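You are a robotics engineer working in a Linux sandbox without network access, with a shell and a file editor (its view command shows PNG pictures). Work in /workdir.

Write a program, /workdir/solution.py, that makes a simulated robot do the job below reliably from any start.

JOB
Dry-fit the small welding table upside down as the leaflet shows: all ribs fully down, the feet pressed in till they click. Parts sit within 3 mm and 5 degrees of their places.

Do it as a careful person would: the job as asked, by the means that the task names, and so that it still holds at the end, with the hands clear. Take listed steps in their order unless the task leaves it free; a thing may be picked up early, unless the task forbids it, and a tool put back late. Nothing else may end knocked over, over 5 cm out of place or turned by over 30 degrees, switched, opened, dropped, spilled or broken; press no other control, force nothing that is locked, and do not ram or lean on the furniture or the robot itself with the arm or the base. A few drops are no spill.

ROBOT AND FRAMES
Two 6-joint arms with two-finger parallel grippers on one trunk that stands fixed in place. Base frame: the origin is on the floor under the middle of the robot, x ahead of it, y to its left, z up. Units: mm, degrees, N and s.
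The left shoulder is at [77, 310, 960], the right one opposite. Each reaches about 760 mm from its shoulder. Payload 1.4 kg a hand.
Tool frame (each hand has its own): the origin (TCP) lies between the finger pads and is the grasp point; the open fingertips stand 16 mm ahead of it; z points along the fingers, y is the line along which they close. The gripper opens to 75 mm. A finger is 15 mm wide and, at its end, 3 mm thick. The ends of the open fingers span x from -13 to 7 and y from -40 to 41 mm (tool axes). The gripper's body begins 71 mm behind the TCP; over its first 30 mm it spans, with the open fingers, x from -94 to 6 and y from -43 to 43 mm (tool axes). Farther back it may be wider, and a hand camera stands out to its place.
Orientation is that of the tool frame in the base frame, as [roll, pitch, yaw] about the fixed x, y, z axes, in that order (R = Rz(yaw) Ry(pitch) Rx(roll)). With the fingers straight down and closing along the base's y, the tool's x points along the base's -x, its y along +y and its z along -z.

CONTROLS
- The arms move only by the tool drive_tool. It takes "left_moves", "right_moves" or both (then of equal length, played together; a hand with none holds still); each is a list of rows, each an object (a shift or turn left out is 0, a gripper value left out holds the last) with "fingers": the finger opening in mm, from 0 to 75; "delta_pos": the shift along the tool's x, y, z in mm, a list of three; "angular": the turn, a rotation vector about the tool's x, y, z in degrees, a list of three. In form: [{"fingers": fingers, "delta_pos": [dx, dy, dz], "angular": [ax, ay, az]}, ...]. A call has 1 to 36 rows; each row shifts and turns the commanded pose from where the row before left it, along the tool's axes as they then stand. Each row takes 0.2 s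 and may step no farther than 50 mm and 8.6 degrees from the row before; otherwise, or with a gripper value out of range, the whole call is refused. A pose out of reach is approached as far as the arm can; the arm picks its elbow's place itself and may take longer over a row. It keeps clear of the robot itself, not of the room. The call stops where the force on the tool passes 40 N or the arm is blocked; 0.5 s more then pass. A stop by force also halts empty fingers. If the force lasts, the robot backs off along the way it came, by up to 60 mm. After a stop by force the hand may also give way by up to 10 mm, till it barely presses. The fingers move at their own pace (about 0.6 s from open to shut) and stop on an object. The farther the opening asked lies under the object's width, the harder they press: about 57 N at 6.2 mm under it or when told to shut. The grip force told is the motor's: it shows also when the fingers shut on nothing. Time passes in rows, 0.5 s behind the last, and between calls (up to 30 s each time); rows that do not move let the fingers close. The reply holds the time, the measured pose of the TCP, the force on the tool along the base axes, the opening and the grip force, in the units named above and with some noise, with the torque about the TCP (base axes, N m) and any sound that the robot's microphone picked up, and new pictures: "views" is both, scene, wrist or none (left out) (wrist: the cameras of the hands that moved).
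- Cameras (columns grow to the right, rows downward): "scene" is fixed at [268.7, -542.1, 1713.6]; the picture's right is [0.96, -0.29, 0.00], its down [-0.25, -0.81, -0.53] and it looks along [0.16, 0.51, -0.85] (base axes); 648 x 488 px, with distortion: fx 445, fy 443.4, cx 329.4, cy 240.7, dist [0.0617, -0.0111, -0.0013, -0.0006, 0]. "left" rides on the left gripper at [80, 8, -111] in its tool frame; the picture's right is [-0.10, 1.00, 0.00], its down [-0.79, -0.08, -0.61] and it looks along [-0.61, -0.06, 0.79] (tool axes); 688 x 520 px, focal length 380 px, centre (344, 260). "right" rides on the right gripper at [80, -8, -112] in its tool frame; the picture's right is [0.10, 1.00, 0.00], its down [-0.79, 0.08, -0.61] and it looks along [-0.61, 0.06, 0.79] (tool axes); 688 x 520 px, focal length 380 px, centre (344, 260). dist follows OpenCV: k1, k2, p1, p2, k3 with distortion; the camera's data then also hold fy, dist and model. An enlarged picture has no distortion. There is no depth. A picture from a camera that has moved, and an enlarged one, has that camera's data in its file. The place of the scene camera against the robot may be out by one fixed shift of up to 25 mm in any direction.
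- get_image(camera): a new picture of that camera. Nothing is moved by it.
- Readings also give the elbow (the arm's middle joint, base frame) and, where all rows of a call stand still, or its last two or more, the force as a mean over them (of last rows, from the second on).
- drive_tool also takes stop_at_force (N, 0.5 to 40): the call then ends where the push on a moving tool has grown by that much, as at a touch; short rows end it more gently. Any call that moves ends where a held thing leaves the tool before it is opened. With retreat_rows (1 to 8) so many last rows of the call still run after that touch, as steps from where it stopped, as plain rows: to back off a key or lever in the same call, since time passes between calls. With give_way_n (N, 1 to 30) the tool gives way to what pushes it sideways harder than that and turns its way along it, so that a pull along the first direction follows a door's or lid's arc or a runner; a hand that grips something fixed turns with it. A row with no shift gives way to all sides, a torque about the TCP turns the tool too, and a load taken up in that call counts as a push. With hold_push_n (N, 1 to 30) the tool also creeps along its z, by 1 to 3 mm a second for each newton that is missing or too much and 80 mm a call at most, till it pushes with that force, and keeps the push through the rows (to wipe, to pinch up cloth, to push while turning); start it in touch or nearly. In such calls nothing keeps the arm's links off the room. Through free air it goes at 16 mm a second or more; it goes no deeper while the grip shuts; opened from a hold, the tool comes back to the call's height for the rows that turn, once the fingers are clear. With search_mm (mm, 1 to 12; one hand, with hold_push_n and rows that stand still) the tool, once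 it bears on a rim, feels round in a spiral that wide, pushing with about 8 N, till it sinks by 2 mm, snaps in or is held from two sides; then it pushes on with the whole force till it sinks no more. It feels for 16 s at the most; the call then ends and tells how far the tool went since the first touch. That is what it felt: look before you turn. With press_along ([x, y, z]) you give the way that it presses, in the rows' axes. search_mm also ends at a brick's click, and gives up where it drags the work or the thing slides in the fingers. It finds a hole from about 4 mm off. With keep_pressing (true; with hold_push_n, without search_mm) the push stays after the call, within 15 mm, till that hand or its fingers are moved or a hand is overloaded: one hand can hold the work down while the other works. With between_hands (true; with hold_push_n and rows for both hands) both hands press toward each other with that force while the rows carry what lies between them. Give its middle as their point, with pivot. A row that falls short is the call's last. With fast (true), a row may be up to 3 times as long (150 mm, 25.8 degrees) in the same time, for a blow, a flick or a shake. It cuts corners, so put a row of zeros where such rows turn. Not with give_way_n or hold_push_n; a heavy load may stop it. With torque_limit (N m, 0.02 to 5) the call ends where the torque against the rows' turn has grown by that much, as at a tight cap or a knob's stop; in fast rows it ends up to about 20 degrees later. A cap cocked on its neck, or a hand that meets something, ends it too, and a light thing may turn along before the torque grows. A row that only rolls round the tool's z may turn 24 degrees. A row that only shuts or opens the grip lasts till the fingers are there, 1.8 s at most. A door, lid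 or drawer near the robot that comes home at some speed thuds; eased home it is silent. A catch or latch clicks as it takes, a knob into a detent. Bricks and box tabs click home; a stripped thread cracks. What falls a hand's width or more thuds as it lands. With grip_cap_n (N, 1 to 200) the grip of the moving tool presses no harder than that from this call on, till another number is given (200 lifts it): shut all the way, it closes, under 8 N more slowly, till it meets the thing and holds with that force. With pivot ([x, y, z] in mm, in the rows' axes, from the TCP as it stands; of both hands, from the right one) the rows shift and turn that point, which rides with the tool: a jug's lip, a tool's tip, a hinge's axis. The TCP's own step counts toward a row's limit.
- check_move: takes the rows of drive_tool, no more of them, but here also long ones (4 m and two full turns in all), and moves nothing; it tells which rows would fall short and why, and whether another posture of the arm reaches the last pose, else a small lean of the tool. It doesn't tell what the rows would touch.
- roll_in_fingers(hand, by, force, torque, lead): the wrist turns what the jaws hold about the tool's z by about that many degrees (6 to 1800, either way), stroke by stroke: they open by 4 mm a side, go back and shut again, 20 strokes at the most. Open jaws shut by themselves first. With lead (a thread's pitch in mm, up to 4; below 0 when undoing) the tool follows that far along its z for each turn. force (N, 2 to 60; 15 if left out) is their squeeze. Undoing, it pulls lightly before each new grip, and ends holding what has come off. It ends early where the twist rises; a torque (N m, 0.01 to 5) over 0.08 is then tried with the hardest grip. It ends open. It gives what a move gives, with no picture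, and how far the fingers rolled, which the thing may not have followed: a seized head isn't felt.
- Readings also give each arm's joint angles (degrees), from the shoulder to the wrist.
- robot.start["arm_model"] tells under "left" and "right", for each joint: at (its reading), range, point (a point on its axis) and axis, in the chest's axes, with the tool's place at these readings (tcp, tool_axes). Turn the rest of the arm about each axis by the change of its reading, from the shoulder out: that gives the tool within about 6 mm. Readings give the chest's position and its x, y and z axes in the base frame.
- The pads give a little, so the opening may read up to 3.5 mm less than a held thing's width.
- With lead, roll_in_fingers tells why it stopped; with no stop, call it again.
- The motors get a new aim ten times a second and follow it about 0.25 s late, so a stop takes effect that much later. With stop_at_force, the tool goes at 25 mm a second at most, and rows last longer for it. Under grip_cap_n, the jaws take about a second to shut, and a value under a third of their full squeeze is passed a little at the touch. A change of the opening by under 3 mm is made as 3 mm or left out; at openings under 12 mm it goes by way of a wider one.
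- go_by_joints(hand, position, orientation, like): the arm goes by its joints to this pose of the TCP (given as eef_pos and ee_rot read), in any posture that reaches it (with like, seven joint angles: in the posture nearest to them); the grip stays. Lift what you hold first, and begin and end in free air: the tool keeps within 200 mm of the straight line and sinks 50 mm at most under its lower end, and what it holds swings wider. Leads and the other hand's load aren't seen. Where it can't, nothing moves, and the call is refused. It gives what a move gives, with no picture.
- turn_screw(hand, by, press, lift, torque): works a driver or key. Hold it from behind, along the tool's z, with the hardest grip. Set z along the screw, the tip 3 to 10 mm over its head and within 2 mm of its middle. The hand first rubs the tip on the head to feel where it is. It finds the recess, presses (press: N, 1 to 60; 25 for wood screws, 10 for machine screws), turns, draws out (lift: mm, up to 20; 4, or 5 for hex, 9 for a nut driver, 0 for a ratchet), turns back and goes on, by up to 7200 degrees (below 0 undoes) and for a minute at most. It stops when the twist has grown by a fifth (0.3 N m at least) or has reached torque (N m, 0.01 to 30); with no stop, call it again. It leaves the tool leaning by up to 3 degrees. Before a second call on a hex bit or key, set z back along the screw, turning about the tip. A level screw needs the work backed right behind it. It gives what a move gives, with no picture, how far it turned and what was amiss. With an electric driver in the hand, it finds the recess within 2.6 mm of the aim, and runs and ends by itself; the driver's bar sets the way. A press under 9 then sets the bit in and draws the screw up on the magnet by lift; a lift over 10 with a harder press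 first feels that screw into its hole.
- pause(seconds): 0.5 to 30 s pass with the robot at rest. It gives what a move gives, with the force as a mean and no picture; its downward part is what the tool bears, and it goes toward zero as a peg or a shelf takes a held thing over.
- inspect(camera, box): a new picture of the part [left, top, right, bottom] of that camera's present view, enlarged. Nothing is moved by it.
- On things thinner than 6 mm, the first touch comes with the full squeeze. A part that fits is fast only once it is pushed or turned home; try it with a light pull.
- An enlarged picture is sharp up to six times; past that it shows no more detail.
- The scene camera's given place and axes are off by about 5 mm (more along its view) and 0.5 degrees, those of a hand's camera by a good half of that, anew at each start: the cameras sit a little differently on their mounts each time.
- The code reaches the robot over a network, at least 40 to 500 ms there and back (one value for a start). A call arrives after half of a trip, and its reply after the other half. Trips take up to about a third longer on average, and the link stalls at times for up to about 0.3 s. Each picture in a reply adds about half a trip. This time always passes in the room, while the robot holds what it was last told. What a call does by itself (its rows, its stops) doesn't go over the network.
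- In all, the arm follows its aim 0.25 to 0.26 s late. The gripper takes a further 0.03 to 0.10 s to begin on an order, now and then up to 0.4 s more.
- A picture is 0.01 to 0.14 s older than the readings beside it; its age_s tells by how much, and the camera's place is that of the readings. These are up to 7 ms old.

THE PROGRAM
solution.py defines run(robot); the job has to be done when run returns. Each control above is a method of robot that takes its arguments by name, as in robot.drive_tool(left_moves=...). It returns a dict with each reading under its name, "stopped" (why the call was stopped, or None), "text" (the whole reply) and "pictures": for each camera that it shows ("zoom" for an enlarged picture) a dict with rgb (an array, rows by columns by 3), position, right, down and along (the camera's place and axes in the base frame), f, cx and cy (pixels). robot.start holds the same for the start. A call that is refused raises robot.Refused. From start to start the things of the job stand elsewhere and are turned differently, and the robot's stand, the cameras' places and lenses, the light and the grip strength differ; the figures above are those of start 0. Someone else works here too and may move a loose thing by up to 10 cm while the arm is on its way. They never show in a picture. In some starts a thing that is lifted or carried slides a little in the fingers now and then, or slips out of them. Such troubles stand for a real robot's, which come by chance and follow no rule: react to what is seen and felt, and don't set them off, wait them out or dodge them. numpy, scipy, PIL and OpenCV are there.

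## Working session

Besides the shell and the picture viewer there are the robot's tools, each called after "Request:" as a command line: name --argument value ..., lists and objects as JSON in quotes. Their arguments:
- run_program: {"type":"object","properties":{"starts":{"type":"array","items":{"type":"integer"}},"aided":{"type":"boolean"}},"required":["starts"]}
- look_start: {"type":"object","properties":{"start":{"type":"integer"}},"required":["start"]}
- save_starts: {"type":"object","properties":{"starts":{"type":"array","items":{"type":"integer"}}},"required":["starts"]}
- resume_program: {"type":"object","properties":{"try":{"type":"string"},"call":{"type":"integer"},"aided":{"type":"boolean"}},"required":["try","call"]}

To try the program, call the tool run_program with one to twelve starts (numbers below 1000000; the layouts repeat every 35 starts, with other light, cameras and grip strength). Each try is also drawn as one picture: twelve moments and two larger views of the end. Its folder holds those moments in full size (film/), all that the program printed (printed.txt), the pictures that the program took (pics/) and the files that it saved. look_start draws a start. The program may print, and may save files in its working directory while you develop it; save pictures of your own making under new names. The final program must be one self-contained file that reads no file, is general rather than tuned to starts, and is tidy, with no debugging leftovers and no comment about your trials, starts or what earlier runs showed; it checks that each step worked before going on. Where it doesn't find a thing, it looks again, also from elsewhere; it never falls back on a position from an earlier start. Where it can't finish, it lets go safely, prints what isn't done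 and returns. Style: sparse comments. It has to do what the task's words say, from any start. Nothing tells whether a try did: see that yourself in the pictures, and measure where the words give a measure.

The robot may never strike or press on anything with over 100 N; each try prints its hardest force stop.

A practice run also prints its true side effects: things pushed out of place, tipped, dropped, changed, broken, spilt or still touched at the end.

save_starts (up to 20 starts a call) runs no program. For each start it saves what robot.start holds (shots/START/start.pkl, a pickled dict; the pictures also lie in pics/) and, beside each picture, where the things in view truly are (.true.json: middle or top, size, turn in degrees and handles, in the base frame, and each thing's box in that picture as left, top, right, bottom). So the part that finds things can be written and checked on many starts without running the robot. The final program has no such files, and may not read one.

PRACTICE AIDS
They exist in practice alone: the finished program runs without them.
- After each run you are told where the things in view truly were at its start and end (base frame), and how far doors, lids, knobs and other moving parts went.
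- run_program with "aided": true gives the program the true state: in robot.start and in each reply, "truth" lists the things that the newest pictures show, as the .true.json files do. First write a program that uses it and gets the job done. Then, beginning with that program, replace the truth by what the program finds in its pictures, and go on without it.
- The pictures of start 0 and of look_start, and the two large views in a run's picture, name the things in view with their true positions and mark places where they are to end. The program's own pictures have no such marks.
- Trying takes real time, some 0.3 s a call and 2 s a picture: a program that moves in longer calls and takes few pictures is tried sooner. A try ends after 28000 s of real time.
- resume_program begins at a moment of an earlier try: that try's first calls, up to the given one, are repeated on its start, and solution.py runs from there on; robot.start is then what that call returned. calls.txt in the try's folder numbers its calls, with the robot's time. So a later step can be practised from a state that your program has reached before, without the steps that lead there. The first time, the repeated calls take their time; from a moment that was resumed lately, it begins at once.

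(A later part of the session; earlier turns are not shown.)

```bash
cd /workdir; sed -n 1,300p src/job.py
```

```text
NAMES = {'long': 'long rib', 'cross': 'cross rib', 'leg': 'leg', 'foot': 'foot'}
SURVEY = [(330, 130, -35, 12), (400, 200, -100, 10), (190, 60, -10, 0), (300, -20, 35, 12), (430, 250, 0, 28),
          (450, 480, -60, 15), (320, 330, 0, 15), (300, 300, 75, 5), (200, 520, -10, 10), (150, 330, 0, 0)]


def level(T):
    return frame(T[:3, 3], (0, 0, yaw_of(T)))


class Job:
    def __init__(self, robot):
        self.robot, self.scene = robot, Scene()
        self.arms = [Arm(robot, hand) for hand in ('left', 'right')]
        self.arms[0].partner, self.arms[1].partner = self.arms[::-1]
        self.busy, self.placed_at, self.setbacks, self.hitch = None, np.eye(4), 0, 'parts were lost'

    # Moving about

    @staticmethod
    def parking(arm):
        return down((360, arm.side * 390, 1000) if arm.held else (270, arm.side * 430, 1005), 0, 10)

    def reach(self, arm, T, fingers=None, settle=False):
        """Takes the tool to a pose if there is a free way."""
        held = arm.held and (arm.held.shape, arm.held.T)
        space = Space(self.scene.parts(), arm.partner.balls())
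        for _ in range(2):
            way = route(arm, space, arm.joints_for(T), max(arm.gap, fingers or 0), held, self.scene.inland)
            note('go', arm.hand, way and len(way[0]), way and way[1].min())
            if not way or arm.travel(*way, fingers, settle):
                return bool(way)
            if arm.bumped:
                break
        raise Trouble('the arm was stopped on its way')

    def park(self, arm):
        """The other arm may have to go first."""
        for each in (arm, arm.partner, arm):
            if self.reach(each, self.parking(each), None if each.held else 0) and each is arm:
                return
        arm.line(arm.tool.T @ BACK if not arm.held else shifted(arm.tool.T, APPROACH * UP))
        raise Trouble('no free way')

    def go(self, arm, T, fingers=None, settle=False):
        if not self.reach(arm, T, fingers, settle):
            self.park(arm.partner)
            if not self.reach(arm, T, fingers, settle):
                raise Trouble('no free way')

    def make_room(self, arm, poses):
        """Parks the other arm if it is at work, or near any of these tool poses."""
        other, poses = arm.partner, np.array(poses)
        balls = arm_balls(arm, arm.aim(poses), poses, 50, arm.held and (arm.held.shape, arm.held.T))
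        if other is self.busy or Space([], other.balls()).clearance(*balls, 0).min() < 25:
            self.park(other)
        self.busy = arm

    def watch(self, holder, pose, elsewhere=False):
        """Has the other arm look from the side at the place that a held part is going to."""
        arm = holder.partner
        centre, view = self.scene.plate.T[:3, 3], arm.sample
        poses = np.array([down(centre + rotm((0, 0, arm.side * bearing)) @ (away, 0, up), arm.side * bearing + 180 + aside, lean)
                          for bearing in range(70, 151, 16) for away in (260, 310) for up in (190, 240)
                          for aside in (-30, 0, 30) for lean in (0, 15, 30)])
        poses = np.vstack([poses[arm.room(arm.aim(poses)) > 8], arm.tool.T[None]])
        free = np.ones(len(poses), bool)
        for T in (holder.tool.T, pose @ inv(holder.held.T)):
            space = Space(self.scene.parts(), arm_balls(holder, holder.aim(T), T, 50, (holder.held.shape, holder.held.T)))
            free &= space.around(arm, arm.aim(poses), poses, 0) > 30
        cameras = poses @ arm.mount
        points = [apply(pose, hull_balls(holder.held.shape)[::4, :3]) + z * UP for z in (0, 70)]
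        points = np.vstack(points + [apply(self.scene.plate.T, SHAPES['plate'].pieces[::8, :3])])
        seen = view.shows(view.pixels(apply(np.linalg.inv(cameras), points)), 12).mean(1)
        ray = pose[:3, 3] - cameras[:, :3, 3]
        side_on = np.abs(ray @ holder.tool.T[:3, 1]) / np.linalg.norm(ray, axis=1) * (holder.held.kind != 'foot')
        score = np.where(free, 3 * seen + side_on - np.linalg.norm(ray, axis=1) / 600, -9)
        score[-1] += 0.25
        score -= elsewhere * (np.linalg.norm(ray - ray[-1], axis=1) < 110)
        for i in np.argsort(-score)[:4]:
            note('watch', score[i], seen[i], side_on[i], poses[i, :3, 3])
            if i == len(poses) - 1 or free[i] and self.reach(arm, poses[i], 0, settle=True):
                break

    # Seeing

    @staticmethod
    def outlook(arm, x, y, yaw, lean):
        """A tool pose high over the bench that has the camera as near above a place as the arm can bring it."""
        T = down((0, 0, 980), yaw, lean)
        T[:2, 3] = (x, y) - apply(T, arm.mount[:3, 3])[:2]
        while arm.room(arm.aim(T)) < 4:
            T[:2, 3] += 0.02 * (arm.base[:2] + (200, 0) - T[:2, 3])
        return T

    def tour(self, arm, shift=0):
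        """Pictures of one arm's side of the bench, the first of them with open fingers."""
        arm.grip(75)
        shots = [(arm.picture(), arm.tool.reading, arm.gap)]
        for x, y, yaw, lean in SURVEY:
            arm.swing(self.outlook(arm, x + shift, arm.side * (y + shift), arm.side * (yaw - shift / 2), lean), 0)
            shots.append((arm.picture(), arm.tool.reading, arm.gap))
        arm.swing(self.parking(arm))
        return shots

    def circle(self, centre):
        """Pictures of one spot on the bench from several sides, taken by the nearer arm."""
        arm, views = self.arms[int(centre[1] < 0)], []
        poses = np.array([down((0, 0, 0), yaw, lean) for yaw in range(-150, 151, 15) for lean in (-10, 0, 10, 20, 30)])
        rays = (poses @ arm.mount)[:, :3, :3] @ (0, -0.28, 0.96)
        poses = shifted(poses, (*centre[:2], BENCH + 20) - 290 * rays - (poses @ arm.mount)[:, :3, 3])
        self.park(arm.partner)
        q = arm.aim(poses)
        apart = np.where((arm.room(q) > 5) & (Space(self.scene.parts()).around(arm, q, poses, 0) > 25), 2 - rays[:, 2], 0)
        chosen = []
        while len(chosen) < 6 and apart.max() > 0.08:
            chosen.append(apart.argmax())
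            apart = np.minimum(apart, np.linalg.norm(rays - rays[chosen[-1]], axis=1))
        for i in sorted(chosen):
            if self.reach(arm, poses[i], 0, settle=True):
                views.append(arm.view((arm.picture(), arm.tool.reading, arm.gap)))
        self.busy = arm
        return views

    def survey(self, shift):
        views = []
        for arm in self.arms:
            arm.swing(self.parking(arm))
        for arm in self.arms:
            shots = self.tour(arm, shift)
            shut = {**shots[1][0], 'rgb': np.median([s[0]['rgb'] for s in shots[1:6]], 0).astype(np.uint8)}
            arm.mount = true_mount(arm.mount, [(shut, 0), (shots[0][0], 75)])
            views += [arm.view(shot) for shot in shots]
            arm.sample = views[-1]
        if not self.scene.calibrate(views):
            raise Trouble('the plate was not found')
        self.scene.furnish(views)
        for kind in KINDS:
            self.scene.gather(views, kind)
        self.scene.add_racks()
        for arm in self.arms:
            arm.expect(arm.tool, *arm.tool.reading)

    def look_again(self, shift):
        """Finds the plate anew and, with both hands free, the loose parts too."""
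        scene, free = self.scene, [arm for arm in self.arms if not arm.held]
        for arm in self.arms:
            self.park(arm)
        views = [arm.view(shot) for arm in free for shot in self.tour(arm, shift)]
        if not scene.find_plate(views):
            raise Trouble('the plate was not found')
        for arm in free:
            arm.expect(arm.tool, *arm.tool.reading)
        if len(free) == 2:
            scene.review(views)
            for part in list(scene.lost):
                scene.seek(views, part, part.T)
            for kind in KINDS:
                scene.gather(views, kind)
            scene.add_racks()

    def search(self, part):
        """Looks for a lost part from close by: where it last was, and on later searches round that place."""
        scene, n = self.scene, part.searches
        near = shifted(part.T, rotm((0, 0, 137 * n)) @ (-100 * (n > 0), 0, 0))
        part.searches += 1
        views = self.circle(apply(near, part.shape.hull.mean(0)))
        if not views:
            raise Trouble('a part was not found')
        scene.learn_from(views, scene.plate)
        scene.review(views)
        if scene.seek(views, part, near):
            scene.review(views)
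        elif n % 3 == 1:
            raise Trouble('a part was not found')

    def spot(self, arm, part):
        """Finds a loose part anew from close by."""
        T = part.T
        for rest, _ in KINDS[part.kind].rests:
            if abs(rest[2, 3] - T[2, 3]) < 3.5 and rest[2, :3] @ T[2, :3] > 0.995:
                T = shifted(T, (rest[2, 3] - T[2, 3]) * UP)
        part.expect(T, KINDS[part.kind].doubt(T, 2))
        sets = fit([arm.view()], [part], [part], self.scene.parts())
        share, count = agreement(sets)
        note('spot', part.kind, share, count, agreement(sets, least=0.65)[0], twist(inv(T) @ part.T), sets)
        if share < 0.6 or count < 8 or agreement(sets, least=0.65)[0] < 0.2:
            part.T = T
            raise Lost(part)

    def sight_plate(self, arm, view, doubt=0.5):
        """Fits the hand and the plate, with all that is on it, to each other."""
        scene, plate = self.scene, self.scene.plate
        before, reading = plate.T, arm.tool.reading
        for shift in (doubt, 4 * doubt + 2):
            plate.expect(before, spread(shift, shift, 0.01, 0.002, 0.002, shift / 3))
            arm.expect(arm.tool, *reading)
            sets = fit([view], [plate] + scene.fitted, [arm.tool, plate], self.screens())
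            share, count = agreement(sets)
            note('plate', share, count, surprise(arm.tool), twist(inv(arm.tool.T0) @ arm.tool.T), twist(inv(before) @ plate.T)[[0, 1, 5]], sets)
            if share > 0.62 and count > 20 and surprise(arm.tool) < 60:
                arm.learn(arm.tool)
                return True
        plate.T = before
        arm.expect(arm.tool, *reading)
        return False

    def screens(self):
        return self.scene.parts() + [a.held for a in self.arms if a.held]

    def sight_held(self, arm, views):
        """Finds how the held part lies in the fingers; it may have slid."""
        part = arm.held
        T, cov = part.T, part.post + pivoting(inv(part.T), spread(0.6, 0.2, 0.6, 0.3, 0.6, 0.2))
        tries = []
        for slid in (0, 1):
            part.expect(T, cov + slid * pivoting(inv(T), spread(6, 0.3, 6, 0.5, 7, 0.5)))
            sets = fit(views, [part], [part], self.screens())
            share, count = agreement(sets)
            note('held', part.kind, share, count, twist(inv(T) @ part.T), np.sqrt(np.diag(part.post)), sets)
            tries.append((share * (count > 4) - 0.05 * slid, part.T, part.post))
            if share > 0.93 and count > 4:
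                break
        share, *found = max(tries, key=lambda t: t[0])
        part.expect(*(found if share > 0.6 else (T, cov)))
        return share > 0.6

    def sight(self, arm, pressed=False):
        """Finds the hand and what it holds against the plate, with the other hand's camera too."""
        scene, other = self.scene, arm.partner
        views = [arm.view(), other.view()]
        views[1].cover(*arm_balls(arm, arm.q, arm.tool.T, arm.gap))
        aside = self.sight_plate(other, views[1])
        if pressed:
            arm.tool.expect(arm.tool.T, arm.tool.cov + spread(2, 2, 2, 0.5, 0.5, 0.5))
            sets = fit(views[:1], [scene.plate] + scene.fitted, [arm.tool], self.screens())
            note('pressed', agreement(sets), twist(inv(arm.tool.T0) @ arm.tool.T), sets)
        elif not self.sight_plate(arm, views[0]) and not aside:
            return False
        return self.sight_held(arm, views[:1 + aside])

    # Sliding the plate

    def grip_plate(self, arm, grasp, gap):
        """Sets the fingertips into two holes and pinches the web between them."""
        plate, tips = self.scene.plate, (1, 0, 13)
        for _ in range(4):
            arm.hold_still(shifted(plate.T @ grasp, 9 * UP), tips)
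            self.sight_plate(arm, arm.view())
            T = plate.T @ grasp
            arm.hold_still(shifted(T, 7 * UP), tips, 0.6)
            arm.line(T, step=2, settle=True)
            note('in holes', twist(inv(plate.T) @ arm.tool.T @ inv(grasp)))
            if (apply(arm.tool.T, tips) - apply(T, tips))[2] > 1.3:
                arm.bear(np.array([T] * 17), tips, circling(17, 2) - 2 * UP, 0, 0.8)
                note('circled', twist(inv(plate.T) @ arm.tool.T @ inv(grasp)))
            arm.bear(np.array([T] * 3), tips, -2 * UP)
            arm.grip(20)
            note('web', arm.gap, twist(inv(plate.T) @ arm.tool.T @ inv(grasp)))
            if gap - 16 < arm.gap < gap - 2:
                return
            arm.grip(gap - 3)
            arm.line(shifted(T, 15 * UP), step=3)
            arm.grip(gap)
        arm.line(shifted(T, 40 * UP))
        raise Trouble('the fingers missed the holes')

    def slide(self, arm, grasp, gap, target):
        plate = self.scene.plate
        self.make_room(arm, [plate.T @ grasp, target @ grasp])
        self.go(arm, shifted(plate.T @ grasp, 40 * UP), gap, settle=True)
        if not self.sight_plate(arm, arm.view()):
            raise Trouble('the plate is not where it was')
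        self.grip_plate(arm, grasp, gap)
        force, torque, tips = np.array([0, 0, -2.0]), 0.0, (1, 0, 13)
        for _ in range(45):
            left = twist(inv(plate.T) @ target)
            size = max(np.linalg.norm(left[:2]), 3 * abs(left[5]))
            if size < 6:
                break
            poses = between(plate.T, target, np.linspace(0, min(12 / size, 1), 4)[1:]) @ grasp
            arm.bear(poses, tips, force, torque)
            now = level(arm.tool.T @ inv(grasp))
            plate.T = shifted(now, (plate.T[2, 3] - now[2, 3]) * UP)
            force[:2] += 0.12 * (apply(poses[-1], tips) - apply(arm.tool.T, tips))[:2]
            force[:2] *= min(1, 22 / np.linalg.norm(force[:2]))
            torque = np.clip(torque + 0.08 * yaw_of(poses[-1] @ inv(arm.tool.T)), -2, 2)
            note('drag', twist(inv(plate.T) @ target)[[0, 1, 5]], force, torque, twist(inv(plate.T) @ arm.tool.T @ inv(grasp))[2:5], arm.gap)
        arm.bear(np.array([plate.T @ grasp] * 4), tips, force * np.linspace(1, 0, 4)[:, None], 0, 1)
        arm.grip(gap)
        arm.line(shifted(plate.T @ grasp, 40 * UP), step=4, settle=True)
        if not self.sight_plate(arm, arm.view(), 3):
            raise Trouble('the plate is not where it was')

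    # Picking and placing

    def take(self, hop):
        """From a pose short of the grasp, closes the fingers on a part."""
        arm, part, way = hop.arm, hop.part, KINDS[hop.part.kind]
```

```bash
cd /workdir; sed -n 301,600p src/job.py
```

```text
        T, tips, askew = hop.tool, (1, 0, 16), hop.skew * (0, 0, 0, 1, 1, 1) / 2
        arm.hold_still(T @ BACK, within=2)
        arm.line(T, step=5, settle=True)
        if apply(T, tips)[2] < BENCH + 4:
            arm.bear(np.array([T] * 5), tips, -1.5 * UP, 0, 0.5)
        note('at grasp', twist(inv(T) @ arm.tool.T))
        arm.grip(0)
        note('gripped', arm.gap, twist(inv(T) @ arm.tool.T))
        if not max(0.85 * hop.width - 5, 1) < arm.gap < hop.width + 3.5 + np.linalg.norm(askew):
            arm.grip(hop.opening)
            arm.line(T @ BACK)
            raise Lost(part)
        off = twist(inv(arm.tool.T) @ T)
        play = spread(1.2, 0.6, 1.1, 0.7, 1.2, 0.6 if way.rib else 2) + np.outer(askew, askew) + spread(1, 0, 1, 1, 1, 1) * hop.skew.any() * 5
        part.parent, arm.held, arm.load = arm.tool, part, way.weight
        part.expect(frame(off[:3] * (1, 0, 1), off[3:] * (0, 1, 0) - askew[3:]) @ inv(hop.grasp), pivoting(hop.grasp, play))

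    def pick(self, hop):
        arm, part, way = hop.arm, hop.part, KINDS[hop.part.kind]
        part.T = hop.source
        self.make_room(arm, [hop.tool] + ([] if hop.final or hop.target is None else [hop.target @ hop.grasp]))
        self.go(arm, hop.tool @ BACK, hop.opening, settle=True)
        self.spot(arm, part)
        hop.source = level(part.T) if way.rib and part.T[2, 2] > 0.975 and abs(part.T[2, 0]) < 0.05 else part.T
        self.take(hop)
        self.scene.loose.remove(part)
        arm.line(shifted(hop.tool, way.lift * UP), step=5)

    def stand_up(self, arm):
        """Sets the held part down upright, if need be by way of the other hand."""
        part, way = arm.held, KINDS[arm.held.kind]
        self.sight_held(arm, [arm.view()])
        station = station_for(self.scene, arm, way, inv(part.T))
        if station is None and self.hand_over(arm):
            arm = arm.partner
            station = station_for(self.scene, arm, way, inv(part.T))
        if station is None:
            self.lay_down(arm)
        else:
            self.set_down(arm, station)

    def hand_over(self, giver):
        """Passes a part to the other hand, which takes it by its top."""
        taker, part, way = giver.partner, giver.held, KINDS[giver.held.kind]
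        self.park(taker)
        pose, grasp = meeting(self.scene, giver, way, inv(part.T), giver.gap + 1) or (None, None)
        if pose is None or not self.reach(giver, pose @ inv(part.T), settle=True):
            return False
        self.sight_held(giver, [giver.view()])
        if not self.reach(taker, part.world @ grasp @ BACK, way.opening, settle=True):
            return False
        offered = Part(part.kind, part.world, pivoting(frame(part.shape.hull.mean(0)), spread(3, 3, 3, 1, 1, 1)))
        sets = fit([taker.view()], [offered], [offered])
        note('offered', agreement(sets), twist(inv(part.world) @ offered.T), sets)
        try:
            self.take(Hop(0, taker, part, offered.T if agreement(sets)[0] > 0.55 else part.world, grasp))
        except Lost:
            if giver.held:
                return False
            raise
        giver.held, giver.load = None, 0.0
        giver.grip(opening_for(giver.gap))
        giver.line(giver.tool.T @ BACK)
        self.park(giver)
        self.sight_held(taker, [taker.view()])
        return True

    def lay_down(self, arm):
        """Puts the held part on the bare bench, any way up."""
        for T in lay_bys(self.scene, arm):
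            if self.reach(arm, shifted(T, 30 * UP)):
                arm.line(T, step=4, settle=True)
                self.scene.lose(arm.let_go())
                arm.grip(min(round(arm.gap) + 20, 75))
                arm.line(shifted(T, 50 * UP))
                return
        raise Trouble('there is no room to set a part down')

    def release(self, arm, pose):
        T, part = pose @ inv(arm.held.T), arm.let_go()
        part.T = pose
        arm.line(T, settle=True)
        note('letting go', twist(inv(T) @ arm.tool.T))
        arm.grip(KINDS[part.kind].opening)
        arm.line(T @ BACK, step=6, settle=True)
        return part

    def set_down(self, arm, pose):
        seat = Seat(arm, Node(np.eye(4)), pose)
        self.go(arm, seat.tool(25), settle=True)
        self.sight_held(arm, [arm.view()])
        seat.land()
        self.scene.loose.append(self.release(arm, level(arm.held.world)))

    def insert(self, arm, place):
        part, plate, way = arm.held, self.scene.plate, KINDS[arm.held.kind]
        seat, arm.clicked = Seat(arm, plate, place), False
        self.make_room(arm, [seat.tool(0), seat.tool(way.hover + 20)])
        above = seat.tool(way.hover + 20)
        self.go(arm, above if arm.room(arm.joints_for(above)) > 6 else seat.tool(way.hover - 2), settle=True)
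        for attempt in range(4):
            if attempt % 2 == 0:
                self.watch(arm, seat.pose(0), attempt > 0)
                part.post = part.post + spread(1, 0, 1, 0, 0.5, 0) * attempt
                if not self.sight(arm):
                    raise Trouble('the part or the plate is out of sight')
            seat.poise(1.5)
            self.sight(arm)
            seat.poise(0.8)
            seat.enter()
            seat.lower(5 if part.kind == 'foot' else 2.5)
            self.sight(arm, pressed=True)
            note('seen', seat.offset())
            if seat.offset()[2] < way.home and not seat.astray():
                break
            seat.back_out()
        else:
            raise Jammed('a part does not go in')
        if part.kind == 'foot' and not seat.press():
            seat.back_out()
            raise Jammed('a foot does not click')
        self.release(arm, seat.pose(0))
        part.T, part.parent = place, plate
        self.scene.fitted.append(part)
        self.check(arm, part)

    def check(self, arm, newest):
        """Looks whether the parts on the plate sit in their places; one that does not counts as loose again."""
        scene, other = self.scene, arm.partner
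        views = [arm.view(), other.view()]
        views[1].cover(*arm.balls())
        views = [view for view in views if self.sight_plate(view.arm, view)]
        if not views:
            raise Trouble('the plate is out of sight')
        sets = [Edges(view, scene.fitted, scene.parts()) for view in views]
        for edges in sets:
            edges.search(6, 4)
        for part in [p for p in scene.fitted if p.kind == newest.kind != 'foot']:
            share, count = agreement(sets, [part])
            if part is newest or share < 0.65 and count > 15:
                self.check_seat(part, views)

    def check_seat(self, part, views):
        scene, place, shares = self.scene, part.T, []
        for rise, tilt, lean in ((0.3, 0.2, 0.5), (2, 0.6, 5)):
            part.expect(place, spread(0.4, 0.4, rise, tilt, tilt, 0.4) + leaning(lean) * (part.kind == 'long'))
            seen = fit(views, [part], [part], scene.parts())
            off, (share, count) = twist(inv(place) @ part.T), agreement(seen)
            note('check', part.kind, rise == 2, share, count, off, seen)
            shares.append(share)
        near = np.abs(off[:3]).max() < 2.4 and np.abs(off[3:]).max() < 3.5
        if count < 8 or max(shares) > 0.6 and (near or shares[0] > shares[1] - 0.08):
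            part.T = place
            return
        scene.fitted.remove(part)
        part.T, part.parent = part.world, None
        scene.loose.append(part)
        if share <= 0.6:
            raise Trouble('a part has left its place')

    # The job

    def open_places(self):
        """The places that are still empty, in the leaflet's order and within each step from far to near."""
        plate, fitted = self.scene.plate, self.scene.fitted
        return [(kind, place) for kind, slots in STEPS
                for place in sorted((KINDS[kind].places[i] for i in slots), key=lambda T: -(plate.T @ T)[0, 3] if plate else 0)
                if not any(np.allclose(p.T[:3, 3], place[:3, 3], atol=3) for p in fitted)]

    def bring_plate(self):
        """Slides the plate to where all its places are in reach, with any leg or foot in its way set aside first."""
        scene = self.scene
        plan = plan_slide(scene, self.arms)
        for part in in_the_way(scene, plan[-1]) if plan else ():
            swept = [Part('plate', T) for T in between(scene.plate.T, plan[-1], (0.5, 1))]
            scene.fixed += swept
            hop = hop_aside(scene, self.arms, part)
            del scene.fixed[-2:]
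            if hop is None:
                raise Trouble('a part is in the way')
            note('ASIDE', part.kind, hop.source[:3, 3], hop.target[:3, 3])
            self.pick(hop)
            self.set_down(hop.arm, hop.target)
        if plan:
            self.slide(*plan)
        self.placed_at = scene.plate.T

    def advance(self, kind, place):
        scene = self.scene
        checkpoint(self)
        for arm in self.arms:
            if arm.held:
                return self.stand_up(arm)
        for part in scene.lost:
            if not part.searches:
                return self.search(part)
        if not scene.fitted and len(scene.loose + scene.lost) < 18 and self.setbacks < 2:
            raise Trouble('a part was not found')
        if not scene.fitted and np.linalg.norm(scene.plate.T - self.placed_at) > 8:
            return self.bring_plate()
        hop = self.choose(kind, scene.plate.T @ place)
        if hop is None:
            for part in scene.lost:
                if part.kind == kind and part.searches < 12:
                    return self.search(part)
            raise Trouble('a part or its place is out of reach')
        note('HOP', kind, hop.arm.hand, hop.final, hop.cost, hop.source[:3, 3], hop.target is not None and hop.target[:3, 3], twist(hop.grasp @ FLIP)[[0, 4]], hop.width, hop.skew[[1, 3, 5]])
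        turned = inv(scene.plate.T) @ hop.target if hop.final else None
        hop.part.hops += 1
        try:
            self.pick(hop)
            if hop.final:
                self.insert(hop.arm, turned)
            elif hop.target is None:
                self.stand_up(hop.arm)
            else:
                self.set_down(hop.arm, hop.target)
        except Trouble as trouble:
            if not isinstance(trouble, Lost):
                KINDS[kind].avoid(hop.grasp)
            raise

    def choose(self, kind, goal):
        """The next hop. Parts that have fallen over or lie on the plate go first, as they may be in the way."""
        scene, rng = self.scene, np.random.default_rng(self.setbacks)
        parts = [p for p in scene.loose if p.kind == kind and p.hops < 12]
        for group in [[p] for p in parts if scene.on_plate(p) or p.T[2, 2] < 0.95] + [parts] * bool(parts):
            hop = next_hop(scene, self.arms, group, goal)
            for part in group:
                hop = hop or rescue_hop(scene, self.arms, part, rng)
            if hop:
                return hop

    def assemble(self):
        doubtful = False
        while self.open_places() and self.setbacks < 20:
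            try:
                shift = (0, -25, 25)[self.setbacks % 3]
                if self.scene.plate is None:
                    self.survey(shift)
                elif doubtful:
                    self.look_again(shift)
                doubtful = False
                self.advance(*self.open_places()[0])
            except Lost as lost:
                note('TROUBLE', 'Lost', lost.args[0].kind, traceback.extract_tb(lost.__traceback__)[2].name)
                self.scene.lose(*lost.args)
                self.setbacks += 1
            except (Trouble, ValueError, IndexError) as trouble:
                note('TROUBLE', repr(trouble), traceback.extract_tb(trouble.__traceback__)[2:][:1], '' if isinstance(trouble, Trouble) else 'CRASH' + traceback.format_exc())
                note(self.setbacks > CONF.get('most', 6) and 1 / 0)
                self.setbacks, doubtful, self.hitch = self.setbacks + 1, not isinstance(trouble, Jammed), trouble

    def finish(self):
        """Empties the hands, takes them clear and tells what is not done."""
        for arm in self.arms * 2 if self.scene.plate else ():
            with suppress(Trouble):
                if arm.held:
                    self.stand_up(arm)
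                self.park(arm)
        left = Counter(kind for kind, _ in self.open_places())
        if left:
            print('Not fitted:', ', '.join(f'{count} x {NAMES[kind]}' for kind, count in left.items()), f'({self.hitch})')
        else:
            print('The table is dry-fitted.')


def run(robot):
    job = Job(robot)
    try:
        job.assemble()
    finally:
        job.finish()
```

```bash
cd /workdir; cat src/arm.py src/space.py
```

```text
class Trouble(Exception):
    pass


class Jammed(Trouble):
    """A part does not go home, though all is where it should be."""


class Lost(Trouble):
    """A part has left the fingers, or is not where it was."""


class Arm(Model):
    STIFFNESS = np.array([75, 75, 75, 10, 10, 10.0])
    FRICTION = np.array([0.3, 0.8, 0.6, 0.5, 0.4, 0.4])
    SHAKE = FRICTION * (1, 1, -1, 1, 1, 1)

    def __init__(self, robot, hand):
        super().__init__(robot.start, hand)
        self.robot, self.hand, self.side = robot, hand, 1 if hand == 'left' else -1
        self.mount = inv(read_pose(robot.start, hand)) @ camera_pose(robot.start['pictures'][hand])
        self.tool, self.held, self.load, self.partner = Node(np.eye(4)), None, 0.0, None
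        self.clicked = self.bumped = False
        self.q, self.slack, self.effort = self.solve(read_pose(robot.start, hand)), *np.zeros((2, 6))
        self.read(robot.start)
        self.sync()

    def read(self, reply, shaken=False):
        q = self.solve(read_pose(reply, self.hand))
        self.slack, self.q = np.clip(self.slack + (q - self.q) / 0.3, -1, 1) * (not shaken), q
        self.gap = reply[self.hand + '_finger_gap']
        self.clicked |= 'snap' in reply['text'] or 'click' in reply['text']
        self.expect(self.tool, q, self.gravity(q) - self.effort, self.slack)

    def sync(self):
        """Sets the commanded pose to the measured one, after a call that did not run to its end."""
        q = np.clip(self.q + self.spring(self.carrying(self.q)), self.LOW + 1, self.HIGH - 1)
        for lift in (0, 4, 12):
            T = shifted(self.fk(q), (0, 0, lift))
            position, angles = T[:3, 3].round(1), Rot.from_matrix(T[:3, :3]).as_euler('xyz', degrees=True).round(1)
            try:
                reply = self.robot.go_by_joints(hand=self.hand, position=position.tolist(), orientation=angles.tolist())
            except self.robot.Refused:
                continue
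            self.command = frame(position, Rot.from_euler('xyz', angles, degrees=True).as_rotvec(degrees=True))
            break
        else:
            self.command, reply = self.fk(self.q), self.robot.pause(seconds=0.5)
        self.effort = self.carrying(self.q)
        self.read(reply)

    def exerting(self, q, point, force, twist=0.0):
        """The joint torques (N m) that exert a force at a point of the tool frame, and a torque about the vertical."""
        J = self.jacobian(q, apply(self.fk(q), point))
        force = np.asarray(force, float) @ self.ends(self.theta)[0][:3, :3]
        return (J[..., :3] * force[..., None, :]).sum(-1) / 1000 + J[..., 5] * twist

    def carrying(self, q):
        middle = apply(self.held.T, self.held.shape.hull.mean(0)) if self.held else np.zeros(3)
        return self.exerting(q, middle, (0, 0, self.load))

    def spring(self, effort):
        return np.degrees(effort / self.STIFFNESS)

    def joints_for(self, T, extra=0.0):
        q = self.aim(T)
        return self.aim(T, self.gravity(q) - self.carrying(q) - extra)

    def rows_to(self, q):
        """Rows from the commanded pose to these joints. The robot rounds each row; what is lost goes into the next."""
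        D = inv(self.command) @ self.fk(q)
        count = 1 + int(max(np.linalg.norm(D[:3, 3]) / 42, np.linalg.norm(rotv(D)) / 7.5))
        for T in self.fk(np.linspace(self.solve(self.command), q, count + 1)[1:]):
            step = twist(inv(self.command) @ T)
            shift, turn = step[:3].round(1), step[3:].round(2)
            self.command = self.command @ frame(shift, turn)
            yield {'delta_pos': shift.tolist(), 'angular': turn.tolist()}

    def play(self, qs, extra=0.0, fingers=None, nudge=0.0, shaken=False):
        """Takes the arm through joint readings, one a row. The soft joints get a lead for the load and the extra torques."""
        efforts = self.carrying(qs) + extra
        rows = [row for q in np.clip(qs + self.spring(efforts) + nudge, self.LOW + 0.5, self.HIGH - 0.5) for row in self.rows_to(q)]
        if fingers is not None:
            rows[0]['fingers'] = fingers
        self.effort = efforts[-1]
        return all(self.drive(rows[i:i + 36], shaken) for i in range(0, len(rows), 36))

    def drive(self, rows, shaken=False, **options):
        """Tells whether the rows ran to their end. A stop sets both arms' commanded poses back."""
        try:
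            reply = self.robot.drive_tool(**{self.hand + '_moves': rows}, **options)
        except self.robot.Refused:
            self.sync()
            raise Trouble('a move was refused')
        self.read(reply, shaken)
        self.bumped = bool(reply['stopped']) and 'left the tool' not in reply['stopped']
        dropped = [arm.let_go() for arm in (self, self.partner) if arm.held and reply[arm.hand + '_finger_gap'] < 0.8]
        short = reply['stopped'] or 'out of reach' in reply['text']
        if short or options:
            self.sync()
        if reply['stopped']:
            self.partner.sync()
        if dropped:
            raise Lost(dropped[0])
        return not short

    def let_go(self):
        part, self.held, self.load = self.held, None, 0.0
        part.T, part.parent = part.world, None
        return part

    def glide(self, qs, extra=0.0, fingers=None, settle=False):
        """Plays a path with a lead for the joints' friction, or ends it in a fading shake that takes the friction out."""
        heading = np.diff(np.vstack([self.q, qs]), axis=0) * self.LEVER
        nudge = 0.8 * self.FRICTION * np.tanh(heading / (0.05 * np.linalg.norm(heading, axis=1, keepdims=True) + 0.1))
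        if settle:
            shake = np.r_[np.linspace(1.7, 0.3, 14) * (-1) ** np.arange(14), 0]
            qs, nudge = np.vstack([qs, np.tile(qs[-1], (15, 1))]), np.vstack([nudge, shake[:, None] * self.SHAKE])
        return self.play(qs, extra, fingers, nudge, settle)

    def line(self, T, step=6.0, **options):
        """Moves the tool straight to its true pose T."""
        d = twist(inv(self.tool.T) @ T)
        count = 1 + int(max(np.linalg.norm(d[:3]), 3 * np.linalg.norm(d[3:])) / step)
        return self.glide(self.joints_for(between(self.tool.T, T, np.linspace(0, 1, count + 1)[1:])), **options)

    def swing(self, T, fingers=None):
        """Moves by the joints, for use high over the bench."""
        return self.travel(np.linspace(self.q, self.joints_for(T), 30), np.full(30, 40.0), fingers)

    def bear(self, poses, point, forces, twist=0.0, shake=0.0):
        """Goes through tool poses while exerting forces at a point of the tool frame; shaking takes the joints' friction out."""
        extra = self.exerting(self.aim(poses), point, forces, twist)
        shake = shake * (-1) ** np.arange(len(poses)) * np.minimum(np.arange(len(poses))[::-1] / 3, 1)
        return self.play(self.joints_for(poses, extra), extra, None, shake[:, None] * self.SHAKE, shake.any())

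    def travel(self, qs, clearance, fingers=None, settle=False):
        """Follows a planned way, slowly at its ends and where it is narrow."""
        along = np.r_[0, np.cumsum(np.linalg.norm(np.diff(qs, axis=0) * self.LEVER, axis=1))]
        limit = np.clip(clearance * 1.3, 8, 34 if self.held else 46)
        limit[[0, -1]] = 6
        pace = np.sqrt((limit ** 2 + 16 * np.abs(along[:, None] - along)).min(1))
        rows = np.r_[0, np.cumsum(np.diff(along) * 2 / (pace[1:] + pace[:-1]))]
        at = np.linspace(0, rows[-1], 2 + int(rows[-1]))[1:]
        return self.glide(np.array([np.interp(at, rows, q) for q in qs.T]).T, fingers=fingers, settle=settle)

    def hold_still(self, T, point=(0, 0, 0), within=0.9):
        """Brings a point of the tool frame to rest where the pose T has it."""
        for attempt in range(3):
            self.line(T, settle=True)
            off = np.linalg.norm((apply(self.tool.T, point) - apply(T, point)) * (1, 1, 0.3))
            note('  still', apply(self.tool.T, point) - apply(T, point), (self.q - self.joints_for(T)) * 10)
            if off < within:
                break
            if off > 2.5 and attempt == 1:
                note('RESYNC')
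                self.sync()

    def bear_down(self, force):
        self.drive([{}] * 25, hold_push_n=force, press_along=(-self.tool.T[2, :3]).tolist())

    def grip(self, opening):
        for _ in range(4):
            if self.drive([{'fingers': opening}, {}]) and self.gap > opening - 4:
                break

    def picture(self):
        return self.robot.get_image(camera=self.hand)['pictures'][self.hand]

    def view(self, shot=None):
        """A new picture, tied to the hand, or the view of a shot (picture, readings, opening) with a pose of its own."""
        if shot:
            view = View(shot[0], self.expect(Node(np.eye(4)), *shot[1]), self.mount, shot[2])
        else:
            view = View(self.picture(), self.expect(self.tool, *self.tool.reading), self.mount, self.gap)
        view.arm = self
        return view

    def balls(self):
        held = self.held and (self.held.shape, self.held.T)
        return arm_balls(self, self.q, self.tool.T, self.gap, held)


def circling(count, force):
    """Level forces that go round in eight rows, swelling and fading."""
    angle = np.arange(count) * np.pi / 4
    return np.c_[np.cos(angle), np.sin(angle), 0 * angle] * force * np.abs(np.sin(np.linspace(0, np.pi, count)))[:, None] ** 0.5


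class Seat:
    """Leads a held part into its place on a base."""

    def __init__(self, arm, base, place):
        self.arm, self.base, self.way = arm, base, KINDS[arm.held.kind]
        self.end = frame(-self.way.height * UP)
        self.place = place @ self.end
        toward = np.sign(apply(inv(base.T @ place), arm.base))
        self.short, self.tilt = toward * self.way.short, np.cross(UP, toward * self.way.tilt)

    def pose(self, height, short=0.0, lean=0.0, wiggle=0.0):
        """The part with its lower end that high, short of its place and leaning by shares of the usual, and turned."""
        return self.base.T @ self.place @ frame(height * UP - short * self.short, lean * self.tilt + wiggle * UP) @ inv(self.end)

    def tool(self, *pose):
        return self.pose(*pose) @ inv(self.arm.held.T)

    def offset(self):
        """Where the part's lower end is against its place, and how it is turned."""
        return twist(inv(self.base.T @ self.place) @ self.arm.held.world @ self.end)

    def astray(self):
        return np.linalg.norm(self.offset()[:2]) > 7

    def push(self, poses, forces, shake=1.0):
        tip = (self.arm.held.T @ self.end)[:3, 3]
        return self.arm.bear(np.array([self.tool(*pose) for pose in poses]), tip, forces @ self.pose(0)[:3, :3].T, 0, shake)

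    def poise(self, within):
        self.arm.hold_still(self.tool(self.way.depth + 4, 1, 1), (self.arm.held.T @ self.end)[:3, 3], within)
        note('poised', self.offset())

    def land(self):
        self.arm.hold_still(self.tool(6), (self.arm.held.T @ self.end)[:3, 3], 2)
        self.push([(z,) for z in (4, 2, 0, -1, -2, -2, -2, -2)], -np.outer([0, 0, 0, 0, 0.5, 1, 1.5, 1.5], UP), 0.8)
        note('set down', self.offset())

    def enter(self):
        """A tilted part is set on the rim short of its place, pushed till its low edge meets the far side, and righted."""
        depth, short = self.way.depth, self.short
        if not short.any():
            self.push([(depth + z,) for z in (2, 1, 0, -1, -2, -3, -4, -6, -8, -10, -10)], np.zeros(3), 0.7)
            note('landed', self.offset())
            return
        self.push([(depth + z, 1, 1) for z in (3, 2, 1, 0, -1, -1, -1, -1, -1)], -np.outer([0] * 5 + [0.5, 1.5, 2.5, 3], UP), 0.7)
        note('landed', self.offset())
        side = np.sign(short)
        self.push([(depth - 1, 0, 1, self.way.rib * np.sin(k * np.pi / 3)) for k in range(14)], np.outer(np.minimum(np.arange(1, 15) / 9, 1) * 2.6, side) - 3 * UP)
        note('pushed', self.offset())
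        top = min(self.offset()[2], depth - 2)
        self.push([(max(top - 3 * k, 0), 0, 1 - k) for k in np.minimum(np.arange(13) / 6, 1)], np.outer(np.maximum(np.linspace(2.6, -1.3, 13), 0), side) - 2.5 * UP)
        note('upright', self.offset())

    def lower(self, enough):
        """Lets the part down, and works it round where it sticks."""
        height, stuck = self.offset()[2], 0
        while height > enough and stuck < 3 and not self.astray():
            if stuck:
                self.push([(max(height - 5, 0), 0, 0, np.sin(k * 1.2)) for k in range(17)], circling(17, 1.5 + stuck) - 3 * UP)
            else:
                self.push([(max(height - 3 * k, -1),) for k in range(1, 6)], -3 * UP)
            before, height = height, self.offset()[2]
            stuck = stuck + 1 if before - height < 2 else 0
            note('lowered', self.offset())

    def back_out(self):
        height = self.offset()[2]
        self.push([(z,) for z in np.linspace(height, self.way.depth + 4, 4 + max(int((self.way.depth - height) / 4), 0))], np.zeros(3))

    def press(self):
        """Presses harder and harder, till just past the click."""
        arm, force = self.arm, 2
        for force in range(6, 27, 4):
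            last = arm.clicked
            going = self.push([(0,)] * 4, -force * UP, 0)
            note('press', force, self.offset(), arm.clicked)
            if last or not going:
                break
        if going:
            self.push([(0,)] * 5, -np.outer(np.linspace(force, 0, 5), UP), 0)
        if not arm.clicked:
            arm.bear_down(30)
        return arm.clicked


@lru_cache
def gripper_balls(gap):
    """Balls (x, y, z, radius) that fill the fingers, the gripper's body and the camera, in the tool frame."""
    balls = []
    for z in (14.5, 11, 6.5, 1, -6, -15, -26, -38, -52):
        back = np.interp(-z, (-16, 6, 31, 44, 52), (-5, -17, -42, -70, -94))
        r = np.interp(-z, (-16, 16, 58), (3, 7, 24)) / 2
        balls += [(x, side * (gap / 2 + r), z, r) for x in np.linspace(back + r, 8 - r, 3 + (z < 0) + (z < -30)) for side in (-1, 1)]
    balls += [(x, y, -80, 20) for x in (-75, -44, -12) for y in (-28, 0, 28)]
    balls += [(x, 0, -110, 13) for x in (0, 20, 40, 60)]
    return np.array(balls + [(-44, 0, -120, 34), (-44, 0, -166, 36), (88, 0, -111, 22)])


def hull_balls(shape):
    """Small balls along the edges of a shape's bounding box."""
    low, high = shape.hull + [[2.5], [-2.5]]
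    P = np.stack(np.meshgrid(*[np.linspace(a, b, 1 + int(np.ceil((b - a) / 11))) for a, b in zip(low, high)]), -1).reshape(-1, 3)
    P = P[(np.isclose(P, low) | np.isclose(P, high)).sum(1) >= 2]
    return np.c_[P, np.full(len(P), 2.5)]


def arm_balls(arm, q, T, gap, held=None):
    """Centres and radii for the arm at the readings q, its tool being at T; held is (shape, pose in the hand)."""
    balls = gripper_balls(round(gap))
    if held:
        extra = hull_balls(held[0])
        balls = np.vstack([balls, np.c_[apply(held[1], extra[:, :3]), extra[:, 3]]])
    J = apply(arm.ends(arm.theta)[0], arm.joints(q))
    upper, fore = np.linspace(0, 1, 4)[:-1, None], np.linspace(0, 1, 6)[:, None]
    links = [J[..., :1, :] * (1 - upper) + J[..., 1:2, :] * upper, J[..., 1:2, :] * (1 - fore) + J[..., 2:3, :] * fore,
             J[..., 3:, :] - 66 * arm.wrist(q)[..., None, :3, 0]]
    return np.concatenate([apply(T, balls[:, :3]), *links], -2), np.r_[balls[:, 3], [55] * 4, [44] * 6]


STAND = Part('stand', np.eye(4))


class Space:
    """What an arm has to keep clear of: the bench, parts as boxes, and the other arm as balls."""
    FAR = 40.0

    def __init__(self, parts, balls=None, exact=False):
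        self.boxes = [(inv(p.world @ frame(box.mean(0))), np.ptp(box, axis=0) / 2)
                      for p in parts for box in ([p.shape.hull] if p.kind in KINDS and not exact else p.shape.boxes)]
        self.balls = balls

    def clearance(self, P, r, floor=BENCH):
        """The least distance of each pose's balls, up to FAR."""
        P = P.astype(np.float32)
        least = np.minimum((P[..., 2] - r).min(-1) - floor, self.FAR)
        low, high = (P - r[:, None]).min(-2), (P + r[:, None]).max(-2)
        for U, half in self.boxes:
            centre, reach = inv(U)[:3, 3], np.abs(U[:3, :3]).T @ half + self.FAR
            near = np.flatnonzero(((low < centre + reach) & (high > centre - reach)).all(-1))
            if len(near):
                d = np.abs(apply(U.astype(np.float32), P[near])) - half
                d = np.sqrt((np.maximum(d, 0) ** 2).sum(-1)) + np.minimum(d.max(-1), 0)
                least[near] = np.minimum(least[near], (d - r).min(-1))
        if self.balls is not None:
            C, radii = self.balls
            for i in np.flatnonzero(((low < C.max(0) + 100) & (high > C.min(0) - 100)).all(-1)):
                least[i] = min(least[i], (cdist(P[i], C) - r[:, None] - radii).min() - 6)
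        return least

    def around(self, arm, q, T, gap, held=None, floor=BENCH):
        """An arm's clearance at each of its postures, that of its hand from the robot's stand included."""
        P, r = arm_balls(arm, q, T, gap, held)
        return np.minimum(self.clearance(P, r, floor), Space([STAND]).clearance(P[:, :-10], r[:-10], 0))


def route(arm, space, goal, gap, held, inland):
    """A way from the arm's present joints to the goal's, as small steps with their clearance.

    It keeps high if it can, and a load away from the bench's edge.
    """
    def clearance(q):
        return space.around(arm, q, arm.pose(q, arm.USUAL), gap, held)

    def risk(q):
        T = arm.pose(q, arm.USUAL)
        P, r = arm_balls(arm, q, T, gap, held)
        return np.clip(BENCH + 135 - (P[..., 2] - r).min(-1), 0, 30) + np.clip(150 - inland(T[:, :3, 3]), 0, 150) / 2 * bool(held)

    def steps(a, b):
        return np.linspace(a, b, 2 + int(np.linalg.norm((b - a) * arm.LEVER) / 12))

    def passable(q, clear):
        """Near its ends a way may be as narrow as they are."""
        return clear > np.minimum((at_ends - 1.5 + 0.1 * cdist(q * arm.LEVER, ends * arm.LEVER)).min(1), 7)

    ends = np.array([arm.q, goal])
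    at_ends = clearance(ends)
    if at_ends[1] < 0 or arm.room(goal) < 0.5:
        return None
    poses, rng = [], np.random.default_rng(0)
    for T in arm.pose(ends, arm.USUAL):
        home = np.r_[arm.base[:2] - T[:2, 3], 0] / np.linalg.norm(arm.base[:2] - T[:2, 3])
        poses += [shifted(T, home * back + (0, 0, up)) for up in (30, 70, 120, 180) for back in (0, 40, 100, 180)]
        poses += [T @ frame((0, 0, -back)) for back in (40, 100)]
    for _ in range(40):
        az = rng.uniform(ends[:, 0].min() - 25, ends[:, 0].max() + 25)
        at = arm.base + rotm((0, 0, az)) @ (rng.uniform(200, 420), 0, rng.uniform(-30, 110))
        poses.append(down(at, az + rng.uniform(-70, 70), rng.uniform(0, 45)))
    vias = arm.aim(np.array(poses))
    vias = vias[arm.room(vias) > 3]
    nodes = np.vstack([ends, vias[passable(vias, clearance(vias))]])
    length, risks = cdist(nodes * arm.LEVER, nodes * arm.LEVER), risk(nodes)
    cost = 40 + length * (1 + np.minimum.outer(risks, risks) / 12)
    known, best, least = {}, None, 1e6
    for attempt in range(400):
        total, before = dijkstra(cost, indices=0, return_predecessors=True)
        if total[1] >= least * (1 - attempt / 300 * bool(best)) - 1:
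            break
        way = [1]
        while way[0]:
            way.insert(0, before[way[0]])
        legs = list(zip(way, way[1:]))
        for a, b in set(legs) - set(known):
            q = steps(nodes[a], nodes[b])
            c = known[a, b] = clearance(q)
            known[b, a] = c[::-1]
            extra = (np.maximum(30 - c, 0) ** 2).sum() / 5 + risk(q).sum() if passable(q, c).all() else 1e7
            cost[a, b] = cost[b, a] = 40 + length[a, b] + extra
        if sum(cost[leg] for leg in legs) < least:
            best, least = legs, sum(cost[leg] for leg in legs)
    return best and (np.vstack([steps(nodes[a], nodes[b]) for a, b in best]), np.concatenate([known[leg] for leg in best]))
```

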